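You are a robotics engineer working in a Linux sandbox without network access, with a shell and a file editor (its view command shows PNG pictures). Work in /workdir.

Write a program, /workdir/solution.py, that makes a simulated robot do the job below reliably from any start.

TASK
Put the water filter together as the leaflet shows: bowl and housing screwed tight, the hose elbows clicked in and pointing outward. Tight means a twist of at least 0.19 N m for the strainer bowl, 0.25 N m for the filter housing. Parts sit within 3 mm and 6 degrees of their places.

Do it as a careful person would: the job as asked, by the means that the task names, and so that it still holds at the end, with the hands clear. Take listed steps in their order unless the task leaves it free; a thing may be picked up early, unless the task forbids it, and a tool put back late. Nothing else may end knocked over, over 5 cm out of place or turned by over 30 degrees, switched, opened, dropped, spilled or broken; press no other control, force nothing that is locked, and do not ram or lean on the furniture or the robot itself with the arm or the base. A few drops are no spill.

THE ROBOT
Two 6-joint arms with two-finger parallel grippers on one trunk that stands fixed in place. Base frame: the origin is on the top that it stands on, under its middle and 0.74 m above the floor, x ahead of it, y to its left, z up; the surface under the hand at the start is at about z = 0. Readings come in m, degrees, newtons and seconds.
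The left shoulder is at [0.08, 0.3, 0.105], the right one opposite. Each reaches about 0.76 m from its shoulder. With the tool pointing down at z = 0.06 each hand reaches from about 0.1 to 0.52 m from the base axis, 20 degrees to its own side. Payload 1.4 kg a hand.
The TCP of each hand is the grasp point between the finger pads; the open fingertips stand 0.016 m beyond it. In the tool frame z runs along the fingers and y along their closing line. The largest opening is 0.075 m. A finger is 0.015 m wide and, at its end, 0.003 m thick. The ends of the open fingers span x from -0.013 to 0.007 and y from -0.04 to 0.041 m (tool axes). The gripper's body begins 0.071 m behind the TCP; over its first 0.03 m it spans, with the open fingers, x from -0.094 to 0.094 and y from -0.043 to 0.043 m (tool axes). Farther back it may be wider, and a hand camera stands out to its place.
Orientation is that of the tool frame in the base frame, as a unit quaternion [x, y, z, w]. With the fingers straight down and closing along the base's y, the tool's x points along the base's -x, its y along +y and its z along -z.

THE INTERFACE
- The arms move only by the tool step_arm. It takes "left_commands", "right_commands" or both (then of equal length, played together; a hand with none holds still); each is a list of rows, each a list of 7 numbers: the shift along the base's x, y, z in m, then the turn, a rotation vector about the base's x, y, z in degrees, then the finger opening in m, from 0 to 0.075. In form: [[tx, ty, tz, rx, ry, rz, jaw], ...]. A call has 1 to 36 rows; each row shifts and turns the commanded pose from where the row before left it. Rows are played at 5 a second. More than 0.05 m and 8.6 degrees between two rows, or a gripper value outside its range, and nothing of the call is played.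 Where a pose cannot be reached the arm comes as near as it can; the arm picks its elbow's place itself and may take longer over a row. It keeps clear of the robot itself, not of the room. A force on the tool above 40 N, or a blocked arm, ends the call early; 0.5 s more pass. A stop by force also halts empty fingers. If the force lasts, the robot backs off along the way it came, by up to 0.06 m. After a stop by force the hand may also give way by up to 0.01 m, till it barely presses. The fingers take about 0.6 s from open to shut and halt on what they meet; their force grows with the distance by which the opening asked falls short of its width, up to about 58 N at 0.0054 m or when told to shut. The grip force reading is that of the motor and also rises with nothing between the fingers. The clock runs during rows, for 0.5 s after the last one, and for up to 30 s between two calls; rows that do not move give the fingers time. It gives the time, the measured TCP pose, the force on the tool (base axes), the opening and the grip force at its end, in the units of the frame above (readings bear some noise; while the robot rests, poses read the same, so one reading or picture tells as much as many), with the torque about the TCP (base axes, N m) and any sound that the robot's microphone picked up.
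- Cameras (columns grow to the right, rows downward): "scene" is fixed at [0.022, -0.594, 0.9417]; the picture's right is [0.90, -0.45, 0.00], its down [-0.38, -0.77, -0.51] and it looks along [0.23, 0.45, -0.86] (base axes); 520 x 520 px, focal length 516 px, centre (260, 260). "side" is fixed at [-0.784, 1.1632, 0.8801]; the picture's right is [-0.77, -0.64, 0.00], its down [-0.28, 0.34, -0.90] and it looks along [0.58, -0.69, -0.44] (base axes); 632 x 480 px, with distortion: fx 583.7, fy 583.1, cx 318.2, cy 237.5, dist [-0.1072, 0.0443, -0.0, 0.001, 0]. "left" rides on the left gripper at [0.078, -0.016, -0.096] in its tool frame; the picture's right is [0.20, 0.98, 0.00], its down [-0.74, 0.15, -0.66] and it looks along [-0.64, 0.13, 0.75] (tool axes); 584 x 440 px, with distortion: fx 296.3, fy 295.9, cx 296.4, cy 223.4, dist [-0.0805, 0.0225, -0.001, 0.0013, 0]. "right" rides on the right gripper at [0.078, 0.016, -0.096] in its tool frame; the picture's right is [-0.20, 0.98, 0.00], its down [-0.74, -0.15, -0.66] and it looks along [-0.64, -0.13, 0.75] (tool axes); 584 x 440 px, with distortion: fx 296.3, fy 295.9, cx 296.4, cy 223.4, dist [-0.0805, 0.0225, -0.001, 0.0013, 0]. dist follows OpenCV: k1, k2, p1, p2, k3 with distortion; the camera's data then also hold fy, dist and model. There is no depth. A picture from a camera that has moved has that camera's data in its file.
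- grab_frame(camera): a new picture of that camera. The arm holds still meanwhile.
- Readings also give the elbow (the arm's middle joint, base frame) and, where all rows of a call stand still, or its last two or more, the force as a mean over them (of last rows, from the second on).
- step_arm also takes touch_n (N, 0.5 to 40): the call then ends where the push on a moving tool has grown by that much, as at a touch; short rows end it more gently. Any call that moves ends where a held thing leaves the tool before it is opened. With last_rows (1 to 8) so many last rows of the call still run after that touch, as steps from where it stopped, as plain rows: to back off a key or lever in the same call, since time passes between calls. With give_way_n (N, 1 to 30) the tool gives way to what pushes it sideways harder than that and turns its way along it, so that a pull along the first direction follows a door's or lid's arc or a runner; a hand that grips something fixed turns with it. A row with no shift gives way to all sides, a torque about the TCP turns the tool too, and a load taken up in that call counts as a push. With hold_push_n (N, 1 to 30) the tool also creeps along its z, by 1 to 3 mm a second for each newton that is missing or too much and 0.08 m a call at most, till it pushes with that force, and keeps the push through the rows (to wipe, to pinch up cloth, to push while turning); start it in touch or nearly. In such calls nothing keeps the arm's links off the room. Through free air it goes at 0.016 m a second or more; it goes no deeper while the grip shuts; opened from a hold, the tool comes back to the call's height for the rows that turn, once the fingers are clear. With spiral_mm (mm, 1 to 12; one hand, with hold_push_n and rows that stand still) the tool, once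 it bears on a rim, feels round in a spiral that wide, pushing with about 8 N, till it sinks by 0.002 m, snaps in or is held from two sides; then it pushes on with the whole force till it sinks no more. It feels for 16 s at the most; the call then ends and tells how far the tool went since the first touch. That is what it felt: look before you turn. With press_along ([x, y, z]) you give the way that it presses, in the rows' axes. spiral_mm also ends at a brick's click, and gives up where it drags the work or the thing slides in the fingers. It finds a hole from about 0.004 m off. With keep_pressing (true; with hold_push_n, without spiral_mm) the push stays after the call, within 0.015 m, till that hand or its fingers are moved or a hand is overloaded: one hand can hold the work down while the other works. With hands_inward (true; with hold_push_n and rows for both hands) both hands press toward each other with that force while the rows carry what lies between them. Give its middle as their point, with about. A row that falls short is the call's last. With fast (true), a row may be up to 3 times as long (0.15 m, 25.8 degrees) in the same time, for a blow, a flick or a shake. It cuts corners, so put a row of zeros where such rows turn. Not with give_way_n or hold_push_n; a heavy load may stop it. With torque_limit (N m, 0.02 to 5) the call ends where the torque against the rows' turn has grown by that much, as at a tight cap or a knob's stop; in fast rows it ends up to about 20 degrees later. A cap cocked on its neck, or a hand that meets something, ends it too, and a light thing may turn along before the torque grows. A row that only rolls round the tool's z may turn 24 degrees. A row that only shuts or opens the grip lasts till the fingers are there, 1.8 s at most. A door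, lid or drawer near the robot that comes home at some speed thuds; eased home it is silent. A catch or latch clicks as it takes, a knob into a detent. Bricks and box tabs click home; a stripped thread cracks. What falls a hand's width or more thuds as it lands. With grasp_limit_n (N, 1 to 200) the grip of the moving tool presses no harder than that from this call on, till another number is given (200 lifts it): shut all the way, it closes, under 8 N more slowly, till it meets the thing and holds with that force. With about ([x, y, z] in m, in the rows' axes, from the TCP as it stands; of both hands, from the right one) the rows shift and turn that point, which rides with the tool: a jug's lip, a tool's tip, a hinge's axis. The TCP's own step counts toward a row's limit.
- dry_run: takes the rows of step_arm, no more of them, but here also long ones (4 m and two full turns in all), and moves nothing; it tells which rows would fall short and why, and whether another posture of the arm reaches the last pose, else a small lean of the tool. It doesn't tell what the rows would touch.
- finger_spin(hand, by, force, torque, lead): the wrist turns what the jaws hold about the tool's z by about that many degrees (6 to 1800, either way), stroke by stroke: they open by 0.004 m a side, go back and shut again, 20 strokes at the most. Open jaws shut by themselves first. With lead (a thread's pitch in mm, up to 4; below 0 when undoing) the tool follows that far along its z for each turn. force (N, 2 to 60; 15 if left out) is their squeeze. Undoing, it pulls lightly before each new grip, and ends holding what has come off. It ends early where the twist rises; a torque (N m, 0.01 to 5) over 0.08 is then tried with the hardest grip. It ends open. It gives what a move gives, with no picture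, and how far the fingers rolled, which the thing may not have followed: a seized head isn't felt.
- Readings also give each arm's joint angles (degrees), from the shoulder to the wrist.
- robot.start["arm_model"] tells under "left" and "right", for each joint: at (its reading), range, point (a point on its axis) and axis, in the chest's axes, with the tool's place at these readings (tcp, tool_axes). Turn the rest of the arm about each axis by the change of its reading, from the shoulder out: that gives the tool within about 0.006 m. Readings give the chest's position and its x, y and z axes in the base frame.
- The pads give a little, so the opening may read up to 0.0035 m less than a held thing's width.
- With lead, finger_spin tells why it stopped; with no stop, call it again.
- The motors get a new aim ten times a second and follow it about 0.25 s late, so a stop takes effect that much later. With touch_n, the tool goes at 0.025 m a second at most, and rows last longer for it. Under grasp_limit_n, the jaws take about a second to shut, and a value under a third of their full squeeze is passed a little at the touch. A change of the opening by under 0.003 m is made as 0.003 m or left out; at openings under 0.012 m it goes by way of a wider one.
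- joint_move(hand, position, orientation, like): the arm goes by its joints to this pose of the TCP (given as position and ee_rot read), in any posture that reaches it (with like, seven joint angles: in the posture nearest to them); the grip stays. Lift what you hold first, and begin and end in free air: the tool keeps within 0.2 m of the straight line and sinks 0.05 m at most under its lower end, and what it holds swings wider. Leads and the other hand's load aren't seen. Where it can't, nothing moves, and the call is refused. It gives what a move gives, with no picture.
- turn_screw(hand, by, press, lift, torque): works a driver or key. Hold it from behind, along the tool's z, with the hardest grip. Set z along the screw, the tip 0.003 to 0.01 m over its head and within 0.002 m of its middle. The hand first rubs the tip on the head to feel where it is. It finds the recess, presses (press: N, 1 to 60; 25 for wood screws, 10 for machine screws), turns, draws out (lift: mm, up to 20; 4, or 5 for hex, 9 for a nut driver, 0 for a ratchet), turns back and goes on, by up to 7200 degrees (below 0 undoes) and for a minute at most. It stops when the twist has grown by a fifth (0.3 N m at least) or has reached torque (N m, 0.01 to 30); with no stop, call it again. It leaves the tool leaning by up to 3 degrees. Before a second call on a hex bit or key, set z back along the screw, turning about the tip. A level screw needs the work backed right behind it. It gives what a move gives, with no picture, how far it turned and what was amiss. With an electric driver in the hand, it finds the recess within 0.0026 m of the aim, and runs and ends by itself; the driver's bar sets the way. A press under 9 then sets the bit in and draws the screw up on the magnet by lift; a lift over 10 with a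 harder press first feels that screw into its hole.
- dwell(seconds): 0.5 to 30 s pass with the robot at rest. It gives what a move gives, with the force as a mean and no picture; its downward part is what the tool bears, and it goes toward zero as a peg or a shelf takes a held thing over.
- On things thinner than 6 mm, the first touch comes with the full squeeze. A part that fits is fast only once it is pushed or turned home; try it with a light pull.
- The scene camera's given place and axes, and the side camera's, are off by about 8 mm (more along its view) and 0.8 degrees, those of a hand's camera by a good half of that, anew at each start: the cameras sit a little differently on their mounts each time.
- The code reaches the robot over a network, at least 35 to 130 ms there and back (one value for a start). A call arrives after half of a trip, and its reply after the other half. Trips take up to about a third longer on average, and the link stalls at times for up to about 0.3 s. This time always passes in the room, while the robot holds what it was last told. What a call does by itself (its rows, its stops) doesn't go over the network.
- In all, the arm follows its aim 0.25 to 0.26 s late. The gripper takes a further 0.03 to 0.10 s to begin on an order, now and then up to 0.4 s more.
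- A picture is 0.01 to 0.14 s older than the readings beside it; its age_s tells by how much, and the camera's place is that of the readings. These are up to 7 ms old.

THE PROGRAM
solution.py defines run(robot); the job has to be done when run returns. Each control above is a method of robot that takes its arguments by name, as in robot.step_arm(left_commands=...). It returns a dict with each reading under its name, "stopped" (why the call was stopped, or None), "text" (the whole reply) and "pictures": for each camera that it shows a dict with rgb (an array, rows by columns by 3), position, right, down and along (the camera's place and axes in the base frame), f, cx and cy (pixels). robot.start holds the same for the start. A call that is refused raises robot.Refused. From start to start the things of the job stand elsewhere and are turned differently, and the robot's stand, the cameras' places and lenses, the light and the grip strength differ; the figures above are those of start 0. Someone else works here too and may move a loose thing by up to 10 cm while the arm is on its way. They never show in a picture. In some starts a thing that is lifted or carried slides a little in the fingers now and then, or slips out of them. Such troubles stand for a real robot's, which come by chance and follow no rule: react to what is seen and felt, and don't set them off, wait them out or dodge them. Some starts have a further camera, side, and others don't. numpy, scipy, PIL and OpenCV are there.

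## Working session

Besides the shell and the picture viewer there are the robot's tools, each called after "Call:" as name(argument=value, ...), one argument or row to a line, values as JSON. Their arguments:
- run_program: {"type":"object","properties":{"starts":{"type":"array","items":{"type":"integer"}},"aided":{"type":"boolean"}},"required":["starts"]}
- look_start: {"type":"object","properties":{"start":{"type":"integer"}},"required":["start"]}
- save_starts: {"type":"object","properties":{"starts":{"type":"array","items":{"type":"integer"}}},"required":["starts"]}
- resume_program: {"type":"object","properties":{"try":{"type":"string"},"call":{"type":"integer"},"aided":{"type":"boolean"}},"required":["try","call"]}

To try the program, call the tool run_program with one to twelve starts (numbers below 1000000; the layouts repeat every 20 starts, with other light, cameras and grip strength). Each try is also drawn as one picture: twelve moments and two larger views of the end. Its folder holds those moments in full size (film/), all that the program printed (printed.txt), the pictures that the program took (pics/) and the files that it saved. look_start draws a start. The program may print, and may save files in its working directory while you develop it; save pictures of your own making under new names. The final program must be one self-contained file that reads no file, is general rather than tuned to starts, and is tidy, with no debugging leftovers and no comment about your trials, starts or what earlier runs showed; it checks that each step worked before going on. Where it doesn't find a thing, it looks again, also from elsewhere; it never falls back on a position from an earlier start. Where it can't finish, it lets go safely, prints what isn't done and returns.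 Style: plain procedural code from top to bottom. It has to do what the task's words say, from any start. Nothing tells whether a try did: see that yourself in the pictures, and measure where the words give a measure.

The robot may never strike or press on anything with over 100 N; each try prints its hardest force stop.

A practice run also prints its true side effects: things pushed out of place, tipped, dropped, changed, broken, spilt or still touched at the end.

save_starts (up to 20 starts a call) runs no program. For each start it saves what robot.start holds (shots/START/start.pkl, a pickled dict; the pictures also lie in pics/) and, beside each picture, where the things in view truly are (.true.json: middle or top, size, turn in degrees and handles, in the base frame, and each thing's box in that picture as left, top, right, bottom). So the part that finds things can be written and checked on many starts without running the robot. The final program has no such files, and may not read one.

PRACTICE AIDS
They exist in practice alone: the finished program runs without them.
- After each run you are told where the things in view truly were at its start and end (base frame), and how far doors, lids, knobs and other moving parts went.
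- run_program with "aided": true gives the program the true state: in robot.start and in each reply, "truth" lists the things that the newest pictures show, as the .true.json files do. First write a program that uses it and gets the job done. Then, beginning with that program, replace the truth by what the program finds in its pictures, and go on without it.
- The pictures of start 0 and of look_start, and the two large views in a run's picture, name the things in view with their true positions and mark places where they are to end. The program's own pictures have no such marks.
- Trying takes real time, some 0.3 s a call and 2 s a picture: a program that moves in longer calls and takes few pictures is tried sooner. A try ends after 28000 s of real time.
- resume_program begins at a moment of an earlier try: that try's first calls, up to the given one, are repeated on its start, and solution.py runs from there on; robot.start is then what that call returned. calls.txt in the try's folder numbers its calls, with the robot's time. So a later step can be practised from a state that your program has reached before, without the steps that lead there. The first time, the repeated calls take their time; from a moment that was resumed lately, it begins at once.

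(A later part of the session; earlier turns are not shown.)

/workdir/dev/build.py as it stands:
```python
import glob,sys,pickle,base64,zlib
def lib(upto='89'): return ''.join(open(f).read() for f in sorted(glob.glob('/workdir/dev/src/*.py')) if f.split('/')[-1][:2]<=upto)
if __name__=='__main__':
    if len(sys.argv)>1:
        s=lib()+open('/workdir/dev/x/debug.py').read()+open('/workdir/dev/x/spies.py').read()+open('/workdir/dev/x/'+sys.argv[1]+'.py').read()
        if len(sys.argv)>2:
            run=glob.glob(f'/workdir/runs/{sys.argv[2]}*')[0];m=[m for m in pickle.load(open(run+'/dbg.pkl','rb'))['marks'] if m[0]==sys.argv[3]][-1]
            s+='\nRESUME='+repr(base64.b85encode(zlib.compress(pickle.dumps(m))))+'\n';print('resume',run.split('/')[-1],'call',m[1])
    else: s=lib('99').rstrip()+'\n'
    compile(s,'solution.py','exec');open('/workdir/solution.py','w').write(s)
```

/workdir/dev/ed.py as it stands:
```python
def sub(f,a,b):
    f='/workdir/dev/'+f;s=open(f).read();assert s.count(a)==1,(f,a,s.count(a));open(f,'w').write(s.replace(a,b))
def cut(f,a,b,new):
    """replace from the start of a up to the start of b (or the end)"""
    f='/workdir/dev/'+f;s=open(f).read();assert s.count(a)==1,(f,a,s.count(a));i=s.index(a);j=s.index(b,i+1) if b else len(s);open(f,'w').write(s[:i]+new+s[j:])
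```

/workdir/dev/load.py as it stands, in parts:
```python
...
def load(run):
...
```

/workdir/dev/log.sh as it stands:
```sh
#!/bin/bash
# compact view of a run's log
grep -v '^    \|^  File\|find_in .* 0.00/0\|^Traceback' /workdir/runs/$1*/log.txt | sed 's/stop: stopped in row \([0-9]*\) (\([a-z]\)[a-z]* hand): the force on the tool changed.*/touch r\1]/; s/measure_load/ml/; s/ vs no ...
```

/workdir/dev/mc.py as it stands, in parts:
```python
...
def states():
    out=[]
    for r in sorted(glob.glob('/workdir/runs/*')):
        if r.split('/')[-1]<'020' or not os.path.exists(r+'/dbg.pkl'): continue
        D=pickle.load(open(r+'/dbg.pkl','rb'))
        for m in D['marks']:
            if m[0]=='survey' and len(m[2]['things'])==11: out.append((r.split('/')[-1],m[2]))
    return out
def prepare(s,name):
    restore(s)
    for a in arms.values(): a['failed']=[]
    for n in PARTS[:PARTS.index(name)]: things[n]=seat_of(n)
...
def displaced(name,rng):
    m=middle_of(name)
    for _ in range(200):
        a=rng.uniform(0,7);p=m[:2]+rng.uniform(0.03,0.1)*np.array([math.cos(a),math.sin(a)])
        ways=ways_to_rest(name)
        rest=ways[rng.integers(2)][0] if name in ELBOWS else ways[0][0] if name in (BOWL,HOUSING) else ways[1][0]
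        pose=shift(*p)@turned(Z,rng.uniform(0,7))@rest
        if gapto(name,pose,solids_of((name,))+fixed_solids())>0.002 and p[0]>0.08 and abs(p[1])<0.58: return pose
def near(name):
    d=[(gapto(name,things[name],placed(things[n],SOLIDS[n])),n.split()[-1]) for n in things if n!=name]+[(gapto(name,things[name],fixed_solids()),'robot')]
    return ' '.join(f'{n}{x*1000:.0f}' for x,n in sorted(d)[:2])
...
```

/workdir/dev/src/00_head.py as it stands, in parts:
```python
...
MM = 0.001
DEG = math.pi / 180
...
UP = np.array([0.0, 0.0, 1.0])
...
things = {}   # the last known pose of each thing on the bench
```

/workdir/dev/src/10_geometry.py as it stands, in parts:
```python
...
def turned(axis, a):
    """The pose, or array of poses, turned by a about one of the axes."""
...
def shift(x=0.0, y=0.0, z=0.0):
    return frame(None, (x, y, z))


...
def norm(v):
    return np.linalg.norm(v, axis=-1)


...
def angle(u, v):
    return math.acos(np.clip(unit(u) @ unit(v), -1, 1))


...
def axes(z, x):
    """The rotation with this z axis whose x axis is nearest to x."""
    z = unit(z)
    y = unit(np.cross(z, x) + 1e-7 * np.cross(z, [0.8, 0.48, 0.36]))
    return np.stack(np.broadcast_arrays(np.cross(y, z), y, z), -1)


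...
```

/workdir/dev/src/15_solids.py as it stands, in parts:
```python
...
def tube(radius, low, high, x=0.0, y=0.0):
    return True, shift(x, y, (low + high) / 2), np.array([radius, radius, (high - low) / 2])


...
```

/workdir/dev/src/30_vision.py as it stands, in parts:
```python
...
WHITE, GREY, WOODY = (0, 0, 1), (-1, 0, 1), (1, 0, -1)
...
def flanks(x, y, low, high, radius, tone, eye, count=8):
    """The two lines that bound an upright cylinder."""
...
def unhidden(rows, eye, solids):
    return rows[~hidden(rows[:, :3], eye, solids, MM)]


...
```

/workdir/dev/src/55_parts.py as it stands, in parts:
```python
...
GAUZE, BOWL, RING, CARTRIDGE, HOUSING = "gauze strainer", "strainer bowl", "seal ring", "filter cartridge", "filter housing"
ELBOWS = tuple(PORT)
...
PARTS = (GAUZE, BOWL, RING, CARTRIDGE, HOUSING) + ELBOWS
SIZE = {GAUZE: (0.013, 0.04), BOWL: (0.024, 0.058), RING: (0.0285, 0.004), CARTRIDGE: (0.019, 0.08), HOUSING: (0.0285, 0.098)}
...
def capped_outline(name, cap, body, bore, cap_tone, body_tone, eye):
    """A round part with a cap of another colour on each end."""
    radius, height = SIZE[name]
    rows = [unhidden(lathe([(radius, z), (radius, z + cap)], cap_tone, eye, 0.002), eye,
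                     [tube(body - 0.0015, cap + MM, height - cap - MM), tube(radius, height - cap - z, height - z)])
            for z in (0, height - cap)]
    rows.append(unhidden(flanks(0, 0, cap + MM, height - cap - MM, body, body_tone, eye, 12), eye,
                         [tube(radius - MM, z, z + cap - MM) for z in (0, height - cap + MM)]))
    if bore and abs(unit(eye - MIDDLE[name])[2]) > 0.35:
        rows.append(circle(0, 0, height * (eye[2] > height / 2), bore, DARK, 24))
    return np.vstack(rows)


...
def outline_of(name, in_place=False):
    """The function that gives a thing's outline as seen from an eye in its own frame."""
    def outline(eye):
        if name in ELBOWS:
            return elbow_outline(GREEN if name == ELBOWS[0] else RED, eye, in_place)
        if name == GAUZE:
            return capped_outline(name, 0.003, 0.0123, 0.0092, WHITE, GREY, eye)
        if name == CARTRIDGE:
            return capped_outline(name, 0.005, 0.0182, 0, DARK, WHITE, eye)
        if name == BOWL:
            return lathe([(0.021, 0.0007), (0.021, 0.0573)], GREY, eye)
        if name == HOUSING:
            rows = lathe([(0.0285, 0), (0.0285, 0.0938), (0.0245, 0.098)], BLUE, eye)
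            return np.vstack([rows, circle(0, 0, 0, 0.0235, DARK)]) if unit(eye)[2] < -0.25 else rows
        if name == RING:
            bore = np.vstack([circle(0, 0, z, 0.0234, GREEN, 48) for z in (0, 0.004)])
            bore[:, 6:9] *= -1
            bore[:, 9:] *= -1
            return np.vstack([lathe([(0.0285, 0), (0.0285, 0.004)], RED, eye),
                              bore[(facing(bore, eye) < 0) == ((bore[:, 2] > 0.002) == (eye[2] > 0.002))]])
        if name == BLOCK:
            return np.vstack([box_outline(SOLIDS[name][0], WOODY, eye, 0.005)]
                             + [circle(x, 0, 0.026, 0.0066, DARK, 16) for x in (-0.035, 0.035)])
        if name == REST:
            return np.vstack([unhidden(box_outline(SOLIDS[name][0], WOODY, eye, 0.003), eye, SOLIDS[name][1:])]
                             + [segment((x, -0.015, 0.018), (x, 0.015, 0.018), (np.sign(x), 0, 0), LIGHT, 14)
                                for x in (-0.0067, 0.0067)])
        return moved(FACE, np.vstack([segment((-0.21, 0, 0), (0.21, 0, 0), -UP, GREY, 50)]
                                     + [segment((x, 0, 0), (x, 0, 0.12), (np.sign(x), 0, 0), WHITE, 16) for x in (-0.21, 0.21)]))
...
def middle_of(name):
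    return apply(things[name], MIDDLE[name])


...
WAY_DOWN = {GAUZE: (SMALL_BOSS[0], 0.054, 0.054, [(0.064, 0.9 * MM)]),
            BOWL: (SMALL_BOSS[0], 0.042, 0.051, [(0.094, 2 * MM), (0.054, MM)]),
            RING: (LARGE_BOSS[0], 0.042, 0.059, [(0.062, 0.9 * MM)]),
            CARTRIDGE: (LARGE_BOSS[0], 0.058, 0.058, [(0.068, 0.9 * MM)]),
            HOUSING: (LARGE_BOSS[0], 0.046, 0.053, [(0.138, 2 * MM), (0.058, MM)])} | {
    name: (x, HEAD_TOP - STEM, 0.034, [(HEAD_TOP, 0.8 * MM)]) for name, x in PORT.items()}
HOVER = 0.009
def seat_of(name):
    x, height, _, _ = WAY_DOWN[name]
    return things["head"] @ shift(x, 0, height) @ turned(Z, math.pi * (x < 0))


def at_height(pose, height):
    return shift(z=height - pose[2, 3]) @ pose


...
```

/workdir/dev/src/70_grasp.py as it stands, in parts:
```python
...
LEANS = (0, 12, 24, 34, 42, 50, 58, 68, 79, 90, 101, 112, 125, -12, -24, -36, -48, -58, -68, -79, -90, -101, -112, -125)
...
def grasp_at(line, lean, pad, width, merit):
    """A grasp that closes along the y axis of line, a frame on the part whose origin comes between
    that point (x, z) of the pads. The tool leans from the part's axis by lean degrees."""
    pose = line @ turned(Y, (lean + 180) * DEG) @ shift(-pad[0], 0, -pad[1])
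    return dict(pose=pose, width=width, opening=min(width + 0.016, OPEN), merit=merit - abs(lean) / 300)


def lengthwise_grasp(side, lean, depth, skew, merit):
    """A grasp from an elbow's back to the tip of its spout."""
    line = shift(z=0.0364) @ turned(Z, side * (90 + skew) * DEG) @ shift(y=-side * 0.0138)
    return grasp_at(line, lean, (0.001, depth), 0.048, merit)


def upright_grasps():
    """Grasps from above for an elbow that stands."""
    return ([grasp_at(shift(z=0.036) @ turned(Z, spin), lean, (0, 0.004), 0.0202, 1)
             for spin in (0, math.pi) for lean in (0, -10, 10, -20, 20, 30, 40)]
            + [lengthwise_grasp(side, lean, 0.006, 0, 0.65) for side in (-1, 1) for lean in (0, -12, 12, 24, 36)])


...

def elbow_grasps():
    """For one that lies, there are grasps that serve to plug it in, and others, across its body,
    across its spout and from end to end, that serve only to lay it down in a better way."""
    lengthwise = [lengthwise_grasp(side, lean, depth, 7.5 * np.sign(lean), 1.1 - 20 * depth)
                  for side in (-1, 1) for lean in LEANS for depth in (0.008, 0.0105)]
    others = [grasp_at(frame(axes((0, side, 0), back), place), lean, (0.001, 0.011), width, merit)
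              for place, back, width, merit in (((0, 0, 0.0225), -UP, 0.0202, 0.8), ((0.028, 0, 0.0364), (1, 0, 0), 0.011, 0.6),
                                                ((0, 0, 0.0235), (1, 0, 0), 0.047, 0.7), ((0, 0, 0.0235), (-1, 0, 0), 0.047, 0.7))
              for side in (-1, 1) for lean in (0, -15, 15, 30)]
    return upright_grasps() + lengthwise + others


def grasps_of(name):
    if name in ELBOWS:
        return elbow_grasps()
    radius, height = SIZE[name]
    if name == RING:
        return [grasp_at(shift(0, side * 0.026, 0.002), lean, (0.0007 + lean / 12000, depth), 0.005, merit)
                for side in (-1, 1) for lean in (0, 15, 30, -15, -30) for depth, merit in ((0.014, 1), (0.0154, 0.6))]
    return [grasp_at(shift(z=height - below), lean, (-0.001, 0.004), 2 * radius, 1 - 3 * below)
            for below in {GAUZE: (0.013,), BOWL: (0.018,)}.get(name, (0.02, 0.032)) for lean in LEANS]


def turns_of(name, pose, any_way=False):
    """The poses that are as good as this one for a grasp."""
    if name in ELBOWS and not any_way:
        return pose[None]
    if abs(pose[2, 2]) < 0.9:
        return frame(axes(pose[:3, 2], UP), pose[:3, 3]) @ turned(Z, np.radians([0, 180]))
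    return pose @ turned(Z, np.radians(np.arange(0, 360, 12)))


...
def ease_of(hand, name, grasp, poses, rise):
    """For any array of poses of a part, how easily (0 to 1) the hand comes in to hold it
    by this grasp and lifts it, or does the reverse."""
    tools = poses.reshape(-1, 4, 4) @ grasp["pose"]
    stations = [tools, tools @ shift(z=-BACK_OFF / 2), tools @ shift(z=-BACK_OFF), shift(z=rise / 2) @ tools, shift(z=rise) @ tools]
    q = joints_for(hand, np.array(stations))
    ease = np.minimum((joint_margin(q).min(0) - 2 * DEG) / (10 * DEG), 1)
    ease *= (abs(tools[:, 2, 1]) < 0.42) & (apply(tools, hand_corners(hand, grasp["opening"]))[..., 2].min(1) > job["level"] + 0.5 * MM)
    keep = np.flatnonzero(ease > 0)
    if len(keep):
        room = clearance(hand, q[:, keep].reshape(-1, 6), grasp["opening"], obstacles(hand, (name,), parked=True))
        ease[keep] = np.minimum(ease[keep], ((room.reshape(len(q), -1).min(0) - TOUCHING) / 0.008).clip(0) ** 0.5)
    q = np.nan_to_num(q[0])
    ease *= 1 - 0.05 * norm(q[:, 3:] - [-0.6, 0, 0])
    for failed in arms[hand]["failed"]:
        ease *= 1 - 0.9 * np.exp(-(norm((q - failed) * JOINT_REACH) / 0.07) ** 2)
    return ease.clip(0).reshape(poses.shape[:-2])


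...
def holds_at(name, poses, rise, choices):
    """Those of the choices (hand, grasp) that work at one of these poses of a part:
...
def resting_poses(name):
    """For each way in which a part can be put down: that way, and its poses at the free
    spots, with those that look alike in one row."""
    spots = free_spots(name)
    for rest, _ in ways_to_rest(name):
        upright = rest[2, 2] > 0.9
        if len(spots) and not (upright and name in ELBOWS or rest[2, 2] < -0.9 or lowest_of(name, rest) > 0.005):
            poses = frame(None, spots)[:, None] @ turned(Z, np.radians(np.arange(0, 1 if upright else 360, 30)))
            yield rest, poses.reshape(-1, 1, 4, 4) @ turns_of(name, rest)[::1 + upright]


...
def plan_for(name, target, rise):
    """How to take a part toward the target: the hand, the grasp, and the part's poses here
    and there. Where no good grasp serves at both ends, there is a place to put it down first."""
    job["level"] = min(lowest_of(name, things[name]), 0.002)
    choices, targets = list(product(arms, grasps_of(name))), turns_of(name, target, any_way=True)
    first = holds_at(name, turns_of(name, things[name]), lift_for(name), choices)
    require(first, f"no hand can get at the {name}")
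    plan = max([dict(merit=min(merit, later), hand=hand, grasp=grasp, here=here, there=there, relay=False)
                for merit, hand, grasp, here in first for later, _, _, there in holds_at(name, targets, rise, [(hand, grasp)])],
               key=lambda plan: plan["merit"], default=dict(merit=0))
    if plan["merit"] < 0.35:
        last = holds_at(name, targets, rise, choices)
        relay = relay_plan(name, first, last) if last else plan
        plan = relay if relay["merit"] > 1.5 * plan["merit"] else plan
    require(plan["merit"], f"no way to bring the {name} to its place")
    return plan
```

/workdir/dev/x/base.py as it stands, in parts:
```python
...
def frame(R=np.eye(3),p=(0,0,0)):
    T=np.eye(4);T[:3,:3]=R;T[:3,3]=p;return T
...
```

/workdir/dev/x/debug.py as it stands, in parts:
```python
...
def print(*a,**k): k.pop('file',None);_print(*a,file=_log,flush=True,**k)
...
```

```bash
cd /workdir/dev && cat > /tmp/e4.py <<'EOF'
import sys; sys.path.insert(0,'/workdir/dev')
from ed import *
cut('src/70_grasp.py','def elbow_grasps','def turns_of','''def elbow_grasps():
    """For one that lies, there are grasps that serve to plug it in, and others, across its body,
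    stem or spout and from end to end, that serve only to lay it down in a better way."""
    lengthwise = [lengthwise_grasp(side, lean, depth, 7.5 * np.sign(lean), 1.1 - 20 * depth)
                  for side in (-1, 1) for lean in LEANS for depth in (0.008, 0.0105)]
    lines = [((0, 0, 0.0225), -UP, 0.0202, 0.8), ((0, 0, 0.01), -UP, 0.012, 0.5), ((0.028, 0, 0.0364), (1, 0, 0), 0.011, 0.6),
             ((0, 0, 0.0235), (1, 0, 0), 0.047, 0.7), ((0, 0, 0.0235), (-1, 0, 0), 0.047, 0.7)]
    others = [grasp_at(frame(axes((0, side, 0), back), place) @ turned(X, roll * DEG), lean, (0.001, 0.011), width, merit - abs(roll) / 200)
              for place, back, width, merit in lines for side in (-1, 1) for lean in (0, -15, 15, -30, 30, 45, 58)
              for roll in (0, -20, 20)[:3 if width < 0.03 else 1]]
    return upright_grasps() + lengthwise + others


def round_grasps(name):
    """Grasps near the upper end, and for a long part that lies, some from the side farther down."""
    radius, height = SIZE[name]
    if name == RING:
        return [grasp_at(shift(0, side * 0.026, 0.002), lean, (0.0007 + lean / 12000, depth), 0.005, merit)
                for side in (-1, 1) for lean in (0, 15, 30, -15, -30) for depth, merit in ((0.014, 1), (0.0154, 0.6))]
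    depths = {GAUZE: (0.013,), BOWL: (0.018, 0.036), CARTRIDGE: (0.02, 0.032, 0.055), HOUSING: (0.02, 0.032, 0.05, 0.075)}[name]
    return [grasp_at(shift(z=height - below), lean, (-0.001, 0.004), 2 * radius, 1 - 3 * below - 0.15 * (below > 0.035))
            for below in depths for lean in LEANS if below < 0.035 or abs(lean) > 45]


def grasps_of(name):
    """All grasps of a part, each also with the jaws less open, for tight places."""
    grasps = elbow_grasps() if name in ELBOWS else round_grasps(name)
    return grasps + [dict(grasp, opening=grasp["width"] + 0.007, merit=0.45 * grasp["merit"]) for grasp in grasps]


''')
sub('src/55_parts.py','''    rows.append(unhidden(flanks(0, 0, cap + MM, height - cap - MM, body, body_tone, eye, 12), eye,
                         [tube(radius - MM, z, z + cap - MM) for z in (0, height - cap + MM)]))
''','''    if body_tone:
        rows.append(unhidden(flanks(0, 0, cap + MM, height - cap - MM, body, body_tone, eye, 12), eye,
                             [tube(radius - MM, z, z + cap - MM) for z in (0, height - cap + MM)]))
''')
sub('src/55_parts.py','WHITE, GREY, eye)','WHITE, None if in_place else GREY, eye)')
sub('src/55_parts.py','''    """The function that gives a thing's outline as seen from an eye in its own frame."""''','''    """The function that gives a thing's outline as seen from an eye in its own frame.
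    In its place, the gauze's grey sides don't show against the head."""''')
EOF
python3 /tmp/e4.py; python3 mc.py 1456 8
```

```text
    020_start4 5 [0.16 0.33] robot26 elbow95
strainer bowl 1 / 120 27 s
    022_start6 3 [ 0.57 -0.34] leaflet135 head179
    029_start12 6 [ 0.62 -0.34] leaflet51 rest161
    029_start13 0 [ 0.54 -0.07] leaflet8 head95
    029_start13 2 [ 0.5  -0.04] leaflet12 head45
    029_start13 6 [ 0.48 -0.03] head22 leaflet36
filter housing 5 / 120 48 s
    020_start4 2 [ 0.39 -0.07] head2 ring46
    029_start13 3 [0.65 0.24] leaflet49 block188
    029_start13 4 [0.58 0.21] leaflet8 block119
green elbow 3 / 120 115 s
orange elbow 0 / 120 115 s
```

```bash
cd /workdir/dev && cat > /tmp/e5.py <<'EOF'
import sys; sys.path.insert(0,'/workdir/dev')
from ed import *
sub('src/70_grasp.py','turned(Z, np.radians([0, 180]))','turned(Z, np.radians([0, 180, -12, 12, 168, 192, -24, 24, 156, 204]))')
sub('src/70_grasp.py','turns_of(name, rest)[::1 + upright]','turns_of(name, rest)[slice(0, None, 2) if upright else slice(2)]')
sub('src/70_grasp.py','''    ease *= 1 - 0.05 * norm(q[:, 3:] - [-0.6, 0, 0])''','''    ease *= 1 - 0.05 * norm(q[:, 3:] - [-0.6, 0, 0]) - 0.6 * abs(tools[:, 2, 1])''')
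sub('src/70_grasp.py','''last = holds_at(name, targets, rise, choices)''','''last = holds_at(name, targets, rise, choices)[:40]''')
EOF
python3 /tmp/e5.py; python3 mc.py 14 12
```

```text
strainer bowl 0 / 180 63 s
filter housing 0 / 180 111 s
```

```bash
cd /workdir/dev && cat > mc2.py <<'EOF'
from mc import *
def tell(p):
    g=p['grasp'];return f"{p['hand'][0]}{p['merit']:.2f}/l{np.degrees(angle(g['pose'][:3,2],-UP))*np.sign(g['pose'][2,0]):.0f}/w{g['width']*1000:.0f}+{(g['opening']-g['width'])*1000:.0f}"+('R' if p['relay'] else '')
S=states();rng=np.random.default_rng(int(sys.argv[3]));N=int(sys.argv[2])
for name in [PARTS[int(k)] for k in sys.argv[1]]:
    for run,s in S:
        for k in range(N):
            prepare(s,name);t=time.time()
            if k: things[name]=displaced(name,rng)
            out=f'{name} {run} {k} {middle_of(name).round(2)[:2]} {near(name)}: '
            _,_,free,narrows=WAY_DOWN[name];lowest,top=free+0.007*(name==RING),narrows[0][0]+HOVER+0.004
            try:
                for i in range(4):
                    p=plan_for(name,at_height(seat_of(name),lowest),top-lowest);out+=tell(p)+' '
                    if not p['relay']: break
                    things[name]=p['there']
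                else: out+='LOOP'
            except Unfinished as e: out+='FAIL '+str(e)
            print(out,round(time.time()-t),'s',flush=True)
EOF
nohup nice -n 19 python3 mc2.py 5614023 4 2 > /tmp/mc2.txt 2>&1 &
python3 build.py full
```

```text
(no output)
```

Call:
run_program(
  starts=[34,15,16,17,18,19],
  aided=true,
)

```text
start 34: the program ran to its end; ended at 1323 s after 531 calls; force stops 0; side effects: none; picture: runs/030_start34/film.png
truly, at the start (base frame, m): gauze strainer middle [0.43, 0.101, 0.02], turned -92.0 degrees; seal ring middle [0.31, -0.186, 0.02], turned 83.0 degrees; filter cartridge middle [0.396, -0.368, 0.04], turned 84.0 degrees; strainer bowl middle [0.204, 0.102, 0.024], turned -64.0 degrees; filter housing middle [0.479, -0.071, 0.029], turned -110.0 degrees; hose elbow middle [0.511, 0.216, 0.008], turned -74.0 degrees; hose elbow middle [0.415, 0.271, 0.014], turned -131.0 degrees; elbow block middle [0.425, 0.39, 0.013], turned -90.0 degrees; seal rest middle [0.31, -0.186, 0.009], turned -97.0 degrees; filter leaflet middle [0.679, 0.12, 0.133], turned -91.0 degrees
truly, at the end (base frame, m): gauze strainer middle [0.35, 0.148, 0.074], turned -49.0 degrees; seal ring middle [0.35, 0.055, 0.044], turned 151.0 degrees; filter cartridge middle [0.351, 0.055, 0.098], turned 151.0 degrees; strainer bowl middle [0.35, 0.148, 0.071], turned 180.0 degrees; filter housing middle [0.35, 0.055, 0.095], turned -67.0 degrees; hose elbow middle [0.511, 0.216, 0.008], turned -74.0 degrees; hose elbow middle [0.415, 0.271, 0.014], turned -131.0 degrees; filter leaflet middle [0.679, 0.12, 0.133], turned -91.0 degrees; elbow block middle [0.425, 0.39, 0.013], turned -90.0 degrees; seal rest middle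 [0.31, -0.186, 0.009], turned -97.0 degrees
EXC Unfinished('no way to bring the green elbow to its place') ['filter housing done']

start 15: the program ran to its end; ended at 1282 s after 513 calls; force stops 0; side effects: none; picture: runs/030_start15/film.png
truly, at the start (base frame, m): gauze strainer middle [0.465, 0.238, 0.02], turned 22.0 degrees; seal ring middle [0.322, -0.211, 0.02], turned 78.0 degrees; filter cartridge middle [0.218, -0.206, 0.04], turned 5.0 degrees; strainer bowl middle [0.306, 0.46, 0.024], turned -9.0 degrees; filter housing middle [0.481, 0.024, 0.029], turned 66.0 degrees; hose elbow middle [0.424, 0.135, 0.008], turned 39.0 degrees; hose elbow middle [0.238, 0.328, 0.008], turned -65.0 degrees; elbow block middle [0.425, 0.39, 0.013], turned -90.0 degrees; seal rest middle [0.322, -0.211, 0.009], turned -102.0 degrees; filter leaflet middle [0.671, 0.123, 0.133], turned -91.0 degrees
truly, at the end (base frame, m): gauze strainer middle [0.35, 0.148, 0.074], turned 4.0 degrees; seal ring middle [0.35, 0.055, 0.044], turned 143.0 degrees; filter cartridge middle [0.35, 0.055, 0.098], turned 59.0 degrees; strainer bowl middle [0.35, 0.148, 0.071], turned -174.0 degrees; filter housing middle [0.35, 0.055, 0.095], turned -152.0 degrees; hose elbow middle [0.424, 0.135, 0.008], turned 39.0 degrees; hose elbow middle [0.238, 0.328, 0.008], turned -65.0 degrees; filter leaflet middle [0.671, 0.123, 0.133], turned -91.0 degrees; elbow block middle [0.425, 0.39, 0.013], turned -90.0 degrees; seal rest middle [0.322, -0.211, 0.009], turned -102.0 degrees
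EXC Unfinished('no hand can get at the green elbow') ['filter housing done']

start 16: the program ran to its end; ended at 2230 s after 970 calls; force stops 0; side effects: none; picture: runs/030_start16/film.png
truly, at the start (base frame, m): gauze strainer middle [0.574, 0.352, 0.02], turned 0.0 degrees; seal ring middle [0.302, -0.267, 0.02], turned 112.0 degrees; filter cartridge middle [0.428, -0.302, 0.04], turned 19.0 degrees; strainer bowl middle [0.296, 0.264, 0.024], turned 172.0 degrees; filter housing middle [0.517, -0.329, 0.029], turned -93.0 degrees; hose elbow middle [0.268, 0.141, 0.013], turned 121.0 degrees; hose elbow middle [0.286, 0.449, 0.008], turned 108.0 degrees; seal rest middle [0.302, -0.267, 0.009], turned -68.0 degrees; elbow block middle [0.425, 0.34, 0.013], turned -90.0 degrees; filter leaflet middle [0.591, -0.012, 0.133], turned -90.0 degrees
truly, at the end (base frame, m): gauze strainer middle [0.423, 0.223, 0.013], turned -165.0 degrees; seal ring middle [0.349, 0.005, 0.044], turned 143.0 degrees; filter cartridge middle [0.35, 0.005, 0.098], turned 62.0 degrees; strainer bowl middle [0.35, 0.098, 0.071], turned -67.0 degrees; filter housing middle [0.35, 0.005, 0.095], turned -151.0 degrees; hose elbow middle [0.268, 0.141, 0.013], turned 121.0 degrees; hose elbow middle [0.286, 0.449, 0.008], turned 108.0 degrees; seal rest middle [0.302, -0.267, 0.009], turned -68.0 degrees; elbow block middle [0.425, 0.34, 0.013], turned -90.0 degrees; filter leaflet middle [0.591, -0.012, 0.133], turned -90.0 degrees
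EXC Unfinished('no way to bring the green elbow to its place') ['filter housing done']

start 17: the program ran to its end; ended at 1871 s after 762 calls; force stops 0; side effects: none; picture: runs/030_start17/film.png
truly, at the start (base frame, m): gauze strainer middle [0.352, 0.362, 0.02], turned -178.0 degrees; seal ring middle [0.244, -0.38, 0.02], turned 123.0 degrees; filter cartridge middle [0.23, -0.157, 0.04], turned 15.0 degrees; strainer bowl middle [0.218, -0.061, 0.024], turned 34.0 degrees; filter housing middle [0.384, -0.511, 0.029], turned 82.0 degrees; hose elbow middle [0.23, 0.06, 0.008], turned 125.0 degrees; hose elbow middle [0.194, 0.175, 0.008], turned -129.0 degrees; elbow block middle [0.425, 0.19, 0.013], turned -90.0 degrees; seal rest middle [0.244, -0.38, 0.009], turned -57.0 degrees; filter leaflet middle [0.579, 0.025, 0.133], turned -92.0 degrees
truly, at the end (base frame, m): gauze strainer middle [0.35, -0.052, 0.074], turned 114.0 degrees; seal ring middle [0.35, -0.146, 0.044], turned 142.0 degrees; filter cartridge middle [0.35, -0.145, 0.098], turned -4.0 degrees; strainer bowl middle [0.35, -0.052, 0.071], turned 74.0 degrees; filter housing middle [0.35, -0.145, 0.095], turned -89.0 degrees; hose elbow middle [0.35, 0.038, 0.047], turned -88.0 degrees; hose elbow middle [0.35, -0.238, 0.047], turned -90.0 degrees; seal rest middle [0.244, -0.38, 0.009], turned -57.0 degrees; elbow block middle [0.425, 0.19, 0.013], turned -90.0 degrees

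start 18: the program ran to its end; ended at 1528 s after 593 calls; force stops 0; side effects: none; picture: runs/030_start18/film.png
truly, at the start (base frame, m): gauze strainer middle [0.444, 0.466, 0.02], turned -62.0 degrees; seal ring middle [0.215, -0.123, 0.02], turned 63.0 degrees; filter cartridge middle [0.471, -0.024, 0.04], turned 42.0 degrees; strainer bowl middle [0.214, 0.256, 0.024], turned -38.0 degrees; filter housing middle [0.318, -0.366, 0.029], turned -48.0 degrees; hose elbow middle [0.353, 0.316, 0.008], turned 67.0 degrees; hose elbow middle [0.435, 0.072, 0.012], turned 54.0 degrees; elbow block middle [0.425, 0.34, 0.013], turned -90.0 degrees; seal rest middle [0.215, -0.123, 0.009], turned -117.0 degrees; filter leaflet middle [0.646, 0.151, 0.133], turned -86.0 degrees
truly, at the end (base frame, m): gauze strainer middle [0.35, 0.097, 0.074], turned -130.0 degrees; seal ring middle [0.35, 0.005, 0.044], turned 130.0 degrees; filter cartridge middle [0.35, 0.005, 0.098], turned 24.0 degrees; strainer bowl middle [0.35, 0.098, 0.071], turned 152.0 degrees; filter housing middle [0.35, 0.005, 0.095], turned -9.0 degrees; hose elbow middle [0.353, 0.316, 0.008], turned 67.0 degrees; hose elbow middle [0.435, 0.072, 0.012], turned 54.0 degrees; elbow block middle [0.425, 0.34, 0.013], turned -90.0 degrees; seal rest middle [0.215, -0.123, 0.009], turned -117.0 degrees; filter leaflet middle [0.646, 0.151, 0.133], turned -86.0 degrees
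EXC Unfinished('no way to bring the green elbow to its place') ['filter housing done']

start 19: the program ran to its end; ended at 1680 s after 642 calls; force stops 0; side effects: none; picture: runs/030_start19/film.png
truly, at the start (base frame, m): gauze strainer middle [0.514, 0.246, 0.02], turned 43.0 degrees; seal ring middle [0.389, -0.386, 0.02], turned 92.0 degrees; filter cartridge middle [0.429, -0.045, 0.04], turned -87.0 degrees; strainer bowl middle [0.151, 0.206, 0.024], turned -38.0 degrees; filter housing middle [0.22, -0.431, 0.029], turned -80.0 degrees; hose elbow middle [0.26, 0.227, 0.008], turned -31.0 degrees; hose elbow middle [0.278, 0.033, 0.013], turned -101.0 degrees; elbow block middle [0.425, 0.19, 0.013], turned -90.0 degrees; seal rest middle [0.389, -0.386, 0.009], turned -88.0 degrees; filter leaflet middle [0.584, -0.23, 0.133], turned -93.0 degrees
truly, at the end (base frame, m): gauze strainer middle [0.35, -0.051, 0.074], turned 12.0 degrees; seal ring middle [0.35, -0.145, 0.044], turned 123.0 degrees; filter cartridge middle [0.35, -0.145, 0.098], turned -96.0 degrees; strainer bowl middle [0.35, -0.052, 0.071], turned 138.0 degrees; filter housing middle [0.35, -0.145, 0.095], turned -150.0 degrees; hose elbow middle [0.35, 0.038, 0.047], turned -91.0 degrees; hose elbow middle [0.35, -0.238, 0.047], turned -90.0 degrees; seal rest middle [0.389, -0.386, 0.009], turned -88.0 degrees; elbow block middle [0.425, 0.19, 0.013], turned -90.0 degrees; filter leaflet middle [0.584, -0.23, 0.133], turned -93.0 degrees
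```

```bash
cd /workdir/dev; wc -l /tmp/mc2.txt; grep -c 'FAIL\|LOOP' /tmp/mc2.txt; grep 'FAIL\|LOOP' /tmp/mc2.txt | cut -c1-150 | head -40; echo; ./log.sh 030_start16 | head -90
```

```text
420 /tmp/mc2.txt
44
green elbow 020_start4 0 [ 0.44 -0.03] head38 leaflet71: FAIL no way to bring the green elbow to its place 6 s
green elbow 020_start4 2 [ 0.48 -0.02] leaflet24 head94: FAIL no way to bring the green elbow to its place 7 s
green elbow 020_start4 3 [0.47 0.02] leaflet34 head80: FAIL no way to bring the green elbow to its place 6 s
green elbow 021_start4 0 [ 0.44 -0.04] head40 leaflet68: FAIL no way to bring the green elbow to its place 6 s
green elbow 021_start4 1 [ 0.4  -0.02] head9 bowl57: FAIL no way to bring the green elbow to its place 7 s
green elbow 021_start5 0 [0.14 0.26] robot22 elbow111: FAIL no way to bring the green elbow to its place 7 s
green elbow 022_start10 2 [0.33 0.33] block7 head137: FAIL no way to bring the green elbow to its place 6 s
green elbow 022_start10 3 [0.25 0.29] block77 head100: FAIL no way to bring the green elbow to its place 7 s
green elbow 022_start6 0 [0.48 0.13] head37 leaflet56: FAIL no way to bring the green elbow to its place 7 s
green elbow 022_start6 1 [0.45 0.07] head20 bowl70: FAIL no way to bring the green elbow to its place 5 s
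green elbow 022_start6 2 [0.48 0.21] block4 leaflet42: FAIL no way to bring the green elbow to its place 5 s
green elbow 022_start7 0 [0.45 0.11] leaflet45 block48: FAIL no way to bring the green elbow to its place 6 s
green elbow 022_start7 1 [0.4  0.11] head9 block32: FAIL no way to bring the green elbow to its place 5 s
green elbow 022_start7 2 [0.4  0.15] block4 head27: FAIL no way to bring the green elbow to its place 5 s
green elbow 022_start7 3 [0.47 0.15] leaflet17 block57: FAIL no way to bring the green elbow to its place 5 s
green elbow 022_start8 0 [0.26 0.19] head-1 block45: FAIL no way to bring the green elbow to its place 4 s
green elbow 022_start8 3 [0.25 0.16] head17 bowl75: FAIL no way to bring the green elbow to its place 6 s
green elbow 025_start1 2 [0.24 0.1 ] head27 bowl83: FAIL no way to bring the green elbow to its place 8 s
green elbow 025_start1 3 [0.25 0.06] head25 bowl66: FAIL no way to bring the green elbow to its place 6 s
green elbow 025_start3 0 [0.45 0.37] head26 block41: FAIL no way to bring the green elbow to its place 5 s
green elbow 025_start9 0 [0.15 0.14] robot50 head65: FAIL no way to bring the green elbow to its place 5 s
green elbow 025_start9 1 [0.18 0.2 ] head32 robot54: FAIL no way to bring the green elbow to its place 5 s
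green elbow 029_start11 1 [0.19 0.03] head20 bowl96: FAIL no way to bring the green elbow to its place 6 s
green elbow 029_start12 2 [0.14 0.22] robot22 head122: FAIL no way to bring the green elbow to its place 5 s
green elbow 029_start13 0 [0.58 0.24] leaflet40 block117: FAIL no way to bring the green elbow to its place 4 s
green elbow 029_start13 1 [0.63 0.27] leaflet64 block155: FAIL no way to bring the green elbow to its place 5 s
green elbow 029_start13 2 [0.58 0.27] leaflet80 block113: FAIL no way to bring the green elbow to its place 6 s
green elbow 029_start13 3 [0.62 0.26] leaflet61 block146: FAIL no way to bring the green elbow to its place 4 s
green elbow 029_start14 0 [0.5  0.21] leaflet48 elbow54: FAIL no way to bring the green elbow to its place 5 s
orange elbow 020_start4 0 [0.17 0.18] robot53 head80: FAIL no way to bring the orange elbow to its place 6 s
orange elbow 021_start4 1 [0.24 0.21] head70 block91: FAIL no way to bring the orange elbow to its place 6 s
orange elbow 021_start4 3 [0.23 0.16] head17 elbow83: FAIL no way to bring the orange elbow to its place 7 s
orange elbow 021_start5 0 [0.27 0.36] block59 robot152: FAIL no way to bring the orange elbow to its place 6 s
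orange elbow 022_start10 0 [0.48 0.11] leaflet40 head83: FAIL no way to bring the orange elbow to its place 6 s
orange elbow 022_start10 2 [0.44 0.09] head39 leaflet85: FAIL no way to bring the orange elbow to its place 8 s
orange elbow 022_start6 0 [0.32 0.2 ] head4 block42: FAIL no way to bring the orange elbow to its place 8 s
orange elbow 022_start7 0 [0.28 0.27] block36 head115: FAIL no way to bring the orange elbow to its place 23 s
orange elbow 022_start7 1 [0.24 0.24] block79 head82: FAIL no way to bring the orange elbow to its place 25 s
orange elbow 022_start7 3 [0.24 0.29] block86 robot101: FAIL no way to bring the orange elbow to its place 24 s
orange elbow 022_start8 3 [0.18 0.33] block42 robot54: FAIL no way to bring the orange elbow to its place 6 s

== mark survey call 86 view 33
 found 11 t 313.4
 plan_for gauze left merit 0.88 lean 12 w26
 close_on True gap 24.4 force 10.8
 ml True [37, 36] [1.6 0.4 1.1] [ 0.1 -0.4 -0. ]
 ml True [39, 38] [1.7 0.4 0.9] [ 0. -0.1 -0. ]
 sink [][ 0.2 -0.8 3.7]
 sink ['spiral_mm'][ 0.4 -2.1 -2.2]
 bring_down True at [ 0.4 -2.1 -2.2]
== mark gauze on call 135 view 40
 find_on_head gauze [-0.4 -0.6 -0.3] [0. 0.8 0. ]
== mark gauze done call 141 view 42
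 t 435.2 cpu 49
 find_open_end [(42, 0.0), (43, 0.0), (44, 2.7), (45, 2.2)]
 plan_for bowl left merit 0.60 lean 68 w48
 close_on True gap 46.6 force 34.8
 sink [][-0.7 -1.7 11.5]
 bring_down True at [-0.7 -1.7 11.5]
== mark bowl on call 180 view 47
 plan_strokes left 26 lean 8.0
 twist None; plan_strokes left 26 lean 8.0
 twist None; plan_strokes left 26 lean 8.0
 twist None; find_open_end [(49, -0.0), (50, -0.0), (51, 2.7), (52, 0.4), (53, 1.5)]
 plan_for bowl left merit 0.25 lean -112 w48 RELAY to [0.22 0.1 0.02] z[-0.5 -0.9 0. ]
 close_on True gap 47.8 force 33.5
 [ 245 touch r9]
 plan_for bowl right merit 0.73 lean 42 w48
 close_on True gap 47.2 force 33.8
 sink [][ 1.3 -0. 16.2]
 bring_down True at [ 1.3 -0. 16.2]
== mark bowl on call 296 view 58
 plan_strokes left 26 lean 8.0
 twist None; plan_strokes left 26 lean 8.0
 twist None; plan_strokes left 26 lean 8.0
 twist None; find_in bowl 0.31/1
 find_in bowl 0.32/1
 find_in bowl 0.48/3
 find_in bowl 0.69/3
 search_for bowl [374. 163.9 65.9]
 find_open_end [(75, 0.0), (76, -0.0), (77, 0.0), (78, -1.3), (79, 0.0), (80, 1.6), (81, 0.0)]
 plan_for bowl left merit 0.58 lean -68 w48
 close_on True gap 47.2 force 32.7
 settle 3.7mm 8 calls
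 settle 3.4mm 1 calls
 settle 3.0mm 1 calls
 settle 2.7mm 0 calls
 settle 2.4mm 0 calls
 [ 423 touch r2]
 settle 9.7mm 4 calls
 sink [][-4.2 -5.3 24.9]
 sink ['spiral_mm'][-3.3 -2.5 24.1]
 [ 430 touch r5]
 settle 11.9mm 0 calls
 sink [][-5.9 -8.6 26.9]
 sink ['spiral_mm'][ -8.4 -13.8 27.2]
 bring_down False at [ -8.4 -13.8 27.2]
 settle 2.8mm 8 calls
 settle 3.4mm 1 calls
 settle 3.9mm 0 calls
 settle 3.6mm 1 calls
 settle 3.6mm 0 calls
 [ 455 touch r2]
 settle 9.7mm 3 calls
 sink [][-4.6 -5.5 24.9]
 sink ['spiral_mm'][-3.9 -1.7 24.7]
 [ 461 touch r3]
 settle 8.8mm 5 calls
 sink [][-1.3 -3. 24.1]
 sink ['spiral_mm'][ 0.4 -2.6 23.5]
 bring_down False at [ 0.4 -2.6 23.5]
 settle 2.7mm 8 calls
 settle 3.0mm 0 calls
 settle 3.0mm 2 calls
 settle 3.0mm 0 calls
 settle 2.8mm 0 calls
 [ 489 touch r5]
 settle 12.3mm 0 calls
 sink [][-7.1 -9.7 26.6]
 sink ['spiral_mm'][ -8.8 -14.4 26.9]
 settle 9.9mm 1 calls
 sink [][-0.7 -5.5 24.4]
 sink ['spiral_mm'][ 0.4 -5.5 23.3]
 bring_down False at [ 0.4 -5.5 23.3]
 [ 500 touch r8]
 set_aside done
== mark bowl aside call 502 view 83
 find_open_end [(83, 0.0), (84, -0.0), (85, 1.9), (86, 2.9), (87, 0.2), (88, 2.4)]
 plan_for bowl left merit 0.37 lean 112 w48 RELAY to [0.21 0.2 0.02] z[0. 1. 0.]
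 close_on True gap 46.6 force 33.4
 [ 531 touch r8]
```

```bash
cd /workdir/dev && ./log.sh 030_start16 | sed -n 90,125p; cat > tt.py <<'EOF'
import pickle,sys,glob
import numpy as np
D=pickle.load(open(glob.glob(f'/workdir/runs/{sys.argv[1]}*')[0]+'/dbg.pkl','rb'))
last={}
for k,v in enumerate(D['views']):
    e=0
    for x in v['truth']:
        n=x['name']
        if 'hose' in n: n+=str(e);e+=1
        c=(x['centre'],x['tilt'])
        if n in last and (np.linalg.norm(np.array(c[0])-last[n][0])>0.0025 or abs(c[1]-last[n][1])>3) and (len(sys.argv)<3 or any(a in n for a in sys.argv[2:])): print('view',k,'call',v['call']+D['base'],n,x['centre'],'yaw',x['yaw'],'tilt',x['tilt'])
        last[n]=c
EOF
python3 tt.py 030_start16 bowl gauze; cat calls.py; python3 calls.py 030_start16 158 190 left
```

```text
 [ 531 touch r8]
 plan_for bowl left merit 0.73 lean 50 w48
 close_on True gap 46.6 force 34.1
 sink [][-0.7 -1.6 14.1]
 bring_down True at [-0.7 -1.6 14.1]
== mark bowl on call 576 view 93
 plan_strokes left 26 lean 8.0
 twist -0.05; twist 0.01; twist 0.05; twist 0.03; twist 0.02; twist 0.05; twist 0.03; twist 0.31; twist 0.47; [ 642 touch r9]
 feel_top -0.5
== mark bowl done call 643 view 93
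 t 1593.8 cpu 135
 plan_for seal ring right merit 0.89 lean -15 w5
 close_on True gap 5.4 force 9.7
 ml True [97, 96] [-1.1 1.7 -0.1] [-0.2 0.2 0. ]
 ml True [99, 98] [-0.9 1.5 -0.2] [-0.3 0.3 0. ]
 bring_down True at [-0.5 -0.1 19.6]
== mark seal ring on call 697 view 100
 find_on_head seal ring [-0.3 -0.2 5.7] [-9. 6.2 -0. ]
 touch_top left at [0.4 0.8 2.9]
 find_on_head seal ring [-0.5 -0.6 -0.8] [-0.8 0.1 -0. ]
== mark seal ring done call 722 view 104
 t 1733.8 cpu 141
 plan_for cartridge right merit 0.85 lean -24 w38
 close_on True gap 36.2 force 15.9
 ml True [108, 107] [-0.9 0.7 -0.6] [-0. -1.1 0. ]
 ml True [110, 109] [-0.9 0.6 -0.5] [-0.1 -1.2 0. ]
 sink [][-0.4 0.1 -0.1]
 bring_down True at [-0.4 0.1 -0.1]
== mark cartridge on call 774 view 111
 find_on_head cartridge [-0.7 -0.3 -0.7] [-0.5 0.2 -0. ]
== mark cartridge done call 781 view 113
 t 1840.8 cpu 148
 find_open_end [(113, -0.0), (114, 0.0), (115, 3.0), (116, 3.0)]
 plan_for housing right merit 0.64 lean -68 w57
 close_on True gap 55.6 force 40.5
 ml True [119, 118] [11.5 1.6 -2.9] [ 0.5 -7.5 0. ]
view 36 call 115 gauze strainer [0.349, 0.098, 0.094] yaw -32.0 tilt 0
view 40 call 139 gauze strainer [0.351, 0.098, 0.074] yaw -33.0 tilt 0
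view 47 call 211 gauze strainer [0.423, 0.223, 0.013] yaw -165.0 tilt 90
view 47 call 211 strainer bowl [0.435, 0.118, 0.024] yaw 1.0 tilt 90
view 55 call 251 strainer bowl [0.216, 0.066, 0.024] yaw -33.0 tilt 90
view 58 call 340 strainer bowl [0.374, 0.148, 0.066] yaw -11.0 tilt 90
view 83 call 506 strainer bowl [0.167, 0.19, 0.024] yaw 27.0 tilt 90
view 90 call 537 strainer bowl [0.219, 0.216, 0.024] yaw -3.0 tilt 90
view 93 call 645 strainer bowl [0.35, 0.098, 0.071] yaw -67.0 tilt 0
from ld import *
def calls(run,a,b,hand,ref=None):
    D,V=load(run);base=D['base']
    for k in range(a,b):
        name,kw,r=D['calls'][k-1-base]
        if hand+'_position' not in r or name=='grab_frame': print(k,name);continue
        rows=kw.get(hand+'_commands')
        if rows is None: continue
        s=np.array(rows).sum(0)
        print(k,len(rows),'cmd',mm(s[:3]),s[3:6].round(0),'jaw',mm(rows[-1][6]),{x:y for x,y in kw.items() if 'commands' not in x} or '','| p',mm(np.array(r[hand+'_position'])-(0 if ref is None else ref)),'gap',mm(r[hand+'_finger_gap']),'g',r[hand+'_grasp_force'],'F',r.get(hand+'_mean force',r[hand+'_force']),'T',r[hand+'_ft_torque'],r.get('heard',''),'STOP' if r['stopped'] else '')
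if __name__=='__main__': calls(sys.argv[1],int(sys.argv[2]),int(sys.argv[3]),sys.argv[4])
158 4 cmd [0. 0. 0.] [0. 0. 0.] jaw 0.0 {'grasp_limit_n': 35} | p [286.5 257.5  33.7] gap 46.6 g 34.3 F [-0.33, 0.22, 0.25] T [0.0, -0.02, 0.01]  
159 3 cmd [0. 0. 0.] [0. 0. 0.] jaw 0.0  | p [286.5 257.5  33.7] gap 46.6 g 34.8 F [-0.3, 0.34, -0.14] T [-0.02, -0.02, 0.02]  
160 7 cmd [ 0.2 -0.1 40.1] [-0. -0. -0.] jaw 0.0  | p [286.6 257.3  70.7] gap 46.6 g 34.4 F [0.07, -0.1, -0.6] T [-0.03, -0.03, -0.03]  
161 36 cmd [  55.4 -149.   100.8] [ 145.  -19. -106.] jaw 0.0  | p [343.1 110.  173.1] gap 46.6 g 33.8 F [0.3, -1.0, -0.2] T [-0.02, 0.03, 0.02]  
162 6 cmd [ -2.6  -4.9 -29. ] [ 3. -0. -1.] jaw 0.0  | p [340.6 104.3 143.7] gap 46.6 g 33.8 F [-0.07, 0.07, 0.0] T [-0.05, 0.0, 0.02]  
163 3 cmd [-0.2  0.  -1.1] [ 0. -0. -0.] jaw 0.0 {'touch_n': 4} | p [340.5 104.1 142. ] gap 46.6 g 34.5 F [-0.01, -0.43, -0.17] T [-0.03, 0.01, -0.03]  
164 12 cmd [ -0.4   0.1 -39.3] [-0. -0.  0.] jaw 0.0 {'touch_n': 4} | p [339.7 103.7 103.6] gap 46.6 g 34.2 F [-0.11, -0.29, -0.31] T [0.01, 0.0, -0.03]  
165 2 cmd [ 0.2  0.5 -0.7] [ 0. -0.  0.] jaw 0.0  | p [340.3 104.5 102.5] gap 46.6 g 34.0 F [-0.7, 0.3, -0.4] T [-0.03, -0.02, 0.02]  
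166 2 cmd [0.2 0.5 0.1] [-0. -0.  0.] jaw 0.0  | p [339.8 105.6 102.2] gap 46.6 g 34.1 F [-0.8, 0.3, -0.7] T [-0.01, -0.01, 0.01]  
167 2 cmd [ 0.5 -0.3  0.3] [ 0. -0.  0.] jaw 0.0  | p [339.6 105.5 102.3] gap 46.6 g 34.5 F [-0.3, 1.0, 0.2] T [0.01, -0.02, 0.01]  
168 2 cmd [ 0.6 -0.4  0.2] [ 0. -0.  0.] jaw 0.0  | p [340.3 104.9 103.2] gap 46.6 g 34.4 F [0.3, 0.5, 0.2] T [0.01, 0.01, -0.01]  
169 2 cmd [ 0.3  0.2 -0.4] [0. 0. 0.] jaw 0.0  | p [340.8 105.  103.4] gap 46.6 g 34.1 F [-0.2, 0.2, 0.0] T [-0.01, -0.01, 0.0]  
170 2 cmd [-0.   0.2 -0.5] [0. 0. 0.] jaw 0.0  | p [340.9 104.4 101.8] gap 46.6 g 34.1 F [1.2, 0.8, 0.3] T [0.03, 0.03, -0.02]  
171 2 cmd [-0.2  0.5  0.7] [-0. -0. -0.] jaw 0.0  | p [340.8 104.4 101.9] gap 46.6 g 34.7 F [1.0, -0.6, -1.1] T [-0.02, 0.0, 0.01]  
172 2 cmd [-0.2  0.5  0.5] [ 0. -0. -0.] jaw 0.0  | p [340.7 104.8 101.9] gap 46.6 g 34.5 F [-0.3, -0.9, -1.0] T [0.02, 0.01, 0.01]  
173 4 cmd [-0.2  0.4 -5.8] [-0. -0.  0.] jaw 0.0 {'touch_n': 4} | p [340.6 105.2  99.3] gap 46.6 g 34.1 F [-0.05, -0.39, 0.14] T [0.0, -0.03, 0.02]  
174 2 cmd [-0.   0.  -2.2] [0. 0. 0.] jaw 0.0  | p [340.1 104.2  96.5] gap 46.4 g 33.9 F [-0.2, 1.6, -0.1] T [-0.01, 0.03, -0.04]  
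175 2 cmd [-0.1  0.2 -0.3] [ 0.  0. -0.] jaw 0.0  | p [339.8 105.2  95.7] gap 46.4 g 33.8 F [0.7, -0.5, 0.5] T [0.02, 0.05, -0.02]  
176 2 cmd [ 0.2 -0.4  0.3] [ 0. -0. -0.] jaw 0.0  | p [339.8 105.5  95.2] gap 46.4 g 33.8 F [-0.6, 1.0, -0.9] T [-0.02, 0.01, 0.02]  
177 2 cmd [ 0.2 -0.7  0.7] [-0.  0.  0.] jaw 0.0  | p [340.5 104.7  96.1] gap 46.4 g 33.8 F [0.3, 0.4, -0.3] T [0.02, -0.01, -0.02]  
178 3 cmd [0. 0. 0.] [0. 0. 0.] jaw 0.0 {'hold_push_n': 3, 'press_along': [0, 0, -1]} | p [341.3 103.6  93.1] gap 46.4 g 33.7 F [-0.24, 0.43, 1.37] T [-0.01, 0.1, -0.01]  
179 4 cmd [0. 0. 0.] [0. 0. 0.] jaw 64.0  | p [341.5 103.3  92.3] gap 63.6 g 0.0 F [-0.26, 0.07, 0.7] T [0.0, -0.04, 0.0]  
180 7 cmd [-41.4 -10.5  14.2] [0. 1. 1.] jaw 64.0  | p [300.1  94.4 101.4] gap 63.6 g 0.1 F [0.48, 1.12, -0.03] T [0.0, 0.03, 0.05]  
181 36 cmd [ 24.4 -10.   30.6] [-116.   40.  128.] jaw 64.0  | p [325.8  84.  135. ] gap 63.6 g 0.2 F [1.4, -1.0, 0.8] T [0.03, 0.0, 0.01]  
182 9 cmd [20.5  4.1  7.6] [-6.  5. 25.] jaw 64.0  | p [344.   88.2 142.3] gap 63.6 g 0.0 F [-1.2, 0.73, -0.81] T [0.02, 0.01, -0.03]  
183 2 cmd [ 1.3 -0.6  3.3] [-0.  0.  1.] jaw 64.0  | p [345.1  86.8 145.8] gap 63.6 g 0.0 F [-0.2, -0.1, 0.4] T [0.02, -0.01, -0.01]  
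184 8 cmd [  5.    4.9 -44.8] [0. 0. 0.] jaw 64.0 {'touch_n': 10} | p [349.4  90.9 102. ] gap 63.6 g 0.1 F [-0.51, 0.32, 0.46] T [0.01, 0.03, 0.0]  
185 2 cmd [ 0.4  0.6 -0.8] [ 0. -0. -0.] jaw 64.0  | p [349.9  91.2 101.3] gap 63.6 g 0.2 F [-0.1, 0.7, 0.1] T [0.02, 0.01, 0.02]  
186 2 cmd [ 0.1  0.4 -0.3] [ 0. -0. -0.] jaw 64.0  | p [350.4  92.  101. ] gap 63.6 g 0.0 F [-0.1, 0.1, 0.1] T [0.04, -0.01, 0.01]  
187 4 cmd [0. 0. 0.] [0. 0. 0.] jaw 0.0 {'grasp_limit_n': 14} | p [350.9  92.1  99.1] gap 0.0 g 13.2 F [0.14, -0.14, 0.12] T [0.01, 0.03, -0.01]  
188 4 cmd [0. 0. 0.] [0. 0. 0.] jaw 64.0  | p [350.8  92.1  99.1] gap 64.0 g 0.2 F [0.06, -0.04, -0.06] T [-0.01, 0.0, 0.04]  
189 7 cmd [-4.7 -4.1 44.6] [-0.  0.  0.] jaw 64.0  | p [346.8  90.9 141.3] gap 64.0 g 0.0 F [-0.82, 0.31, -0.78] T [0.02, -0.01, 0.02]  
```

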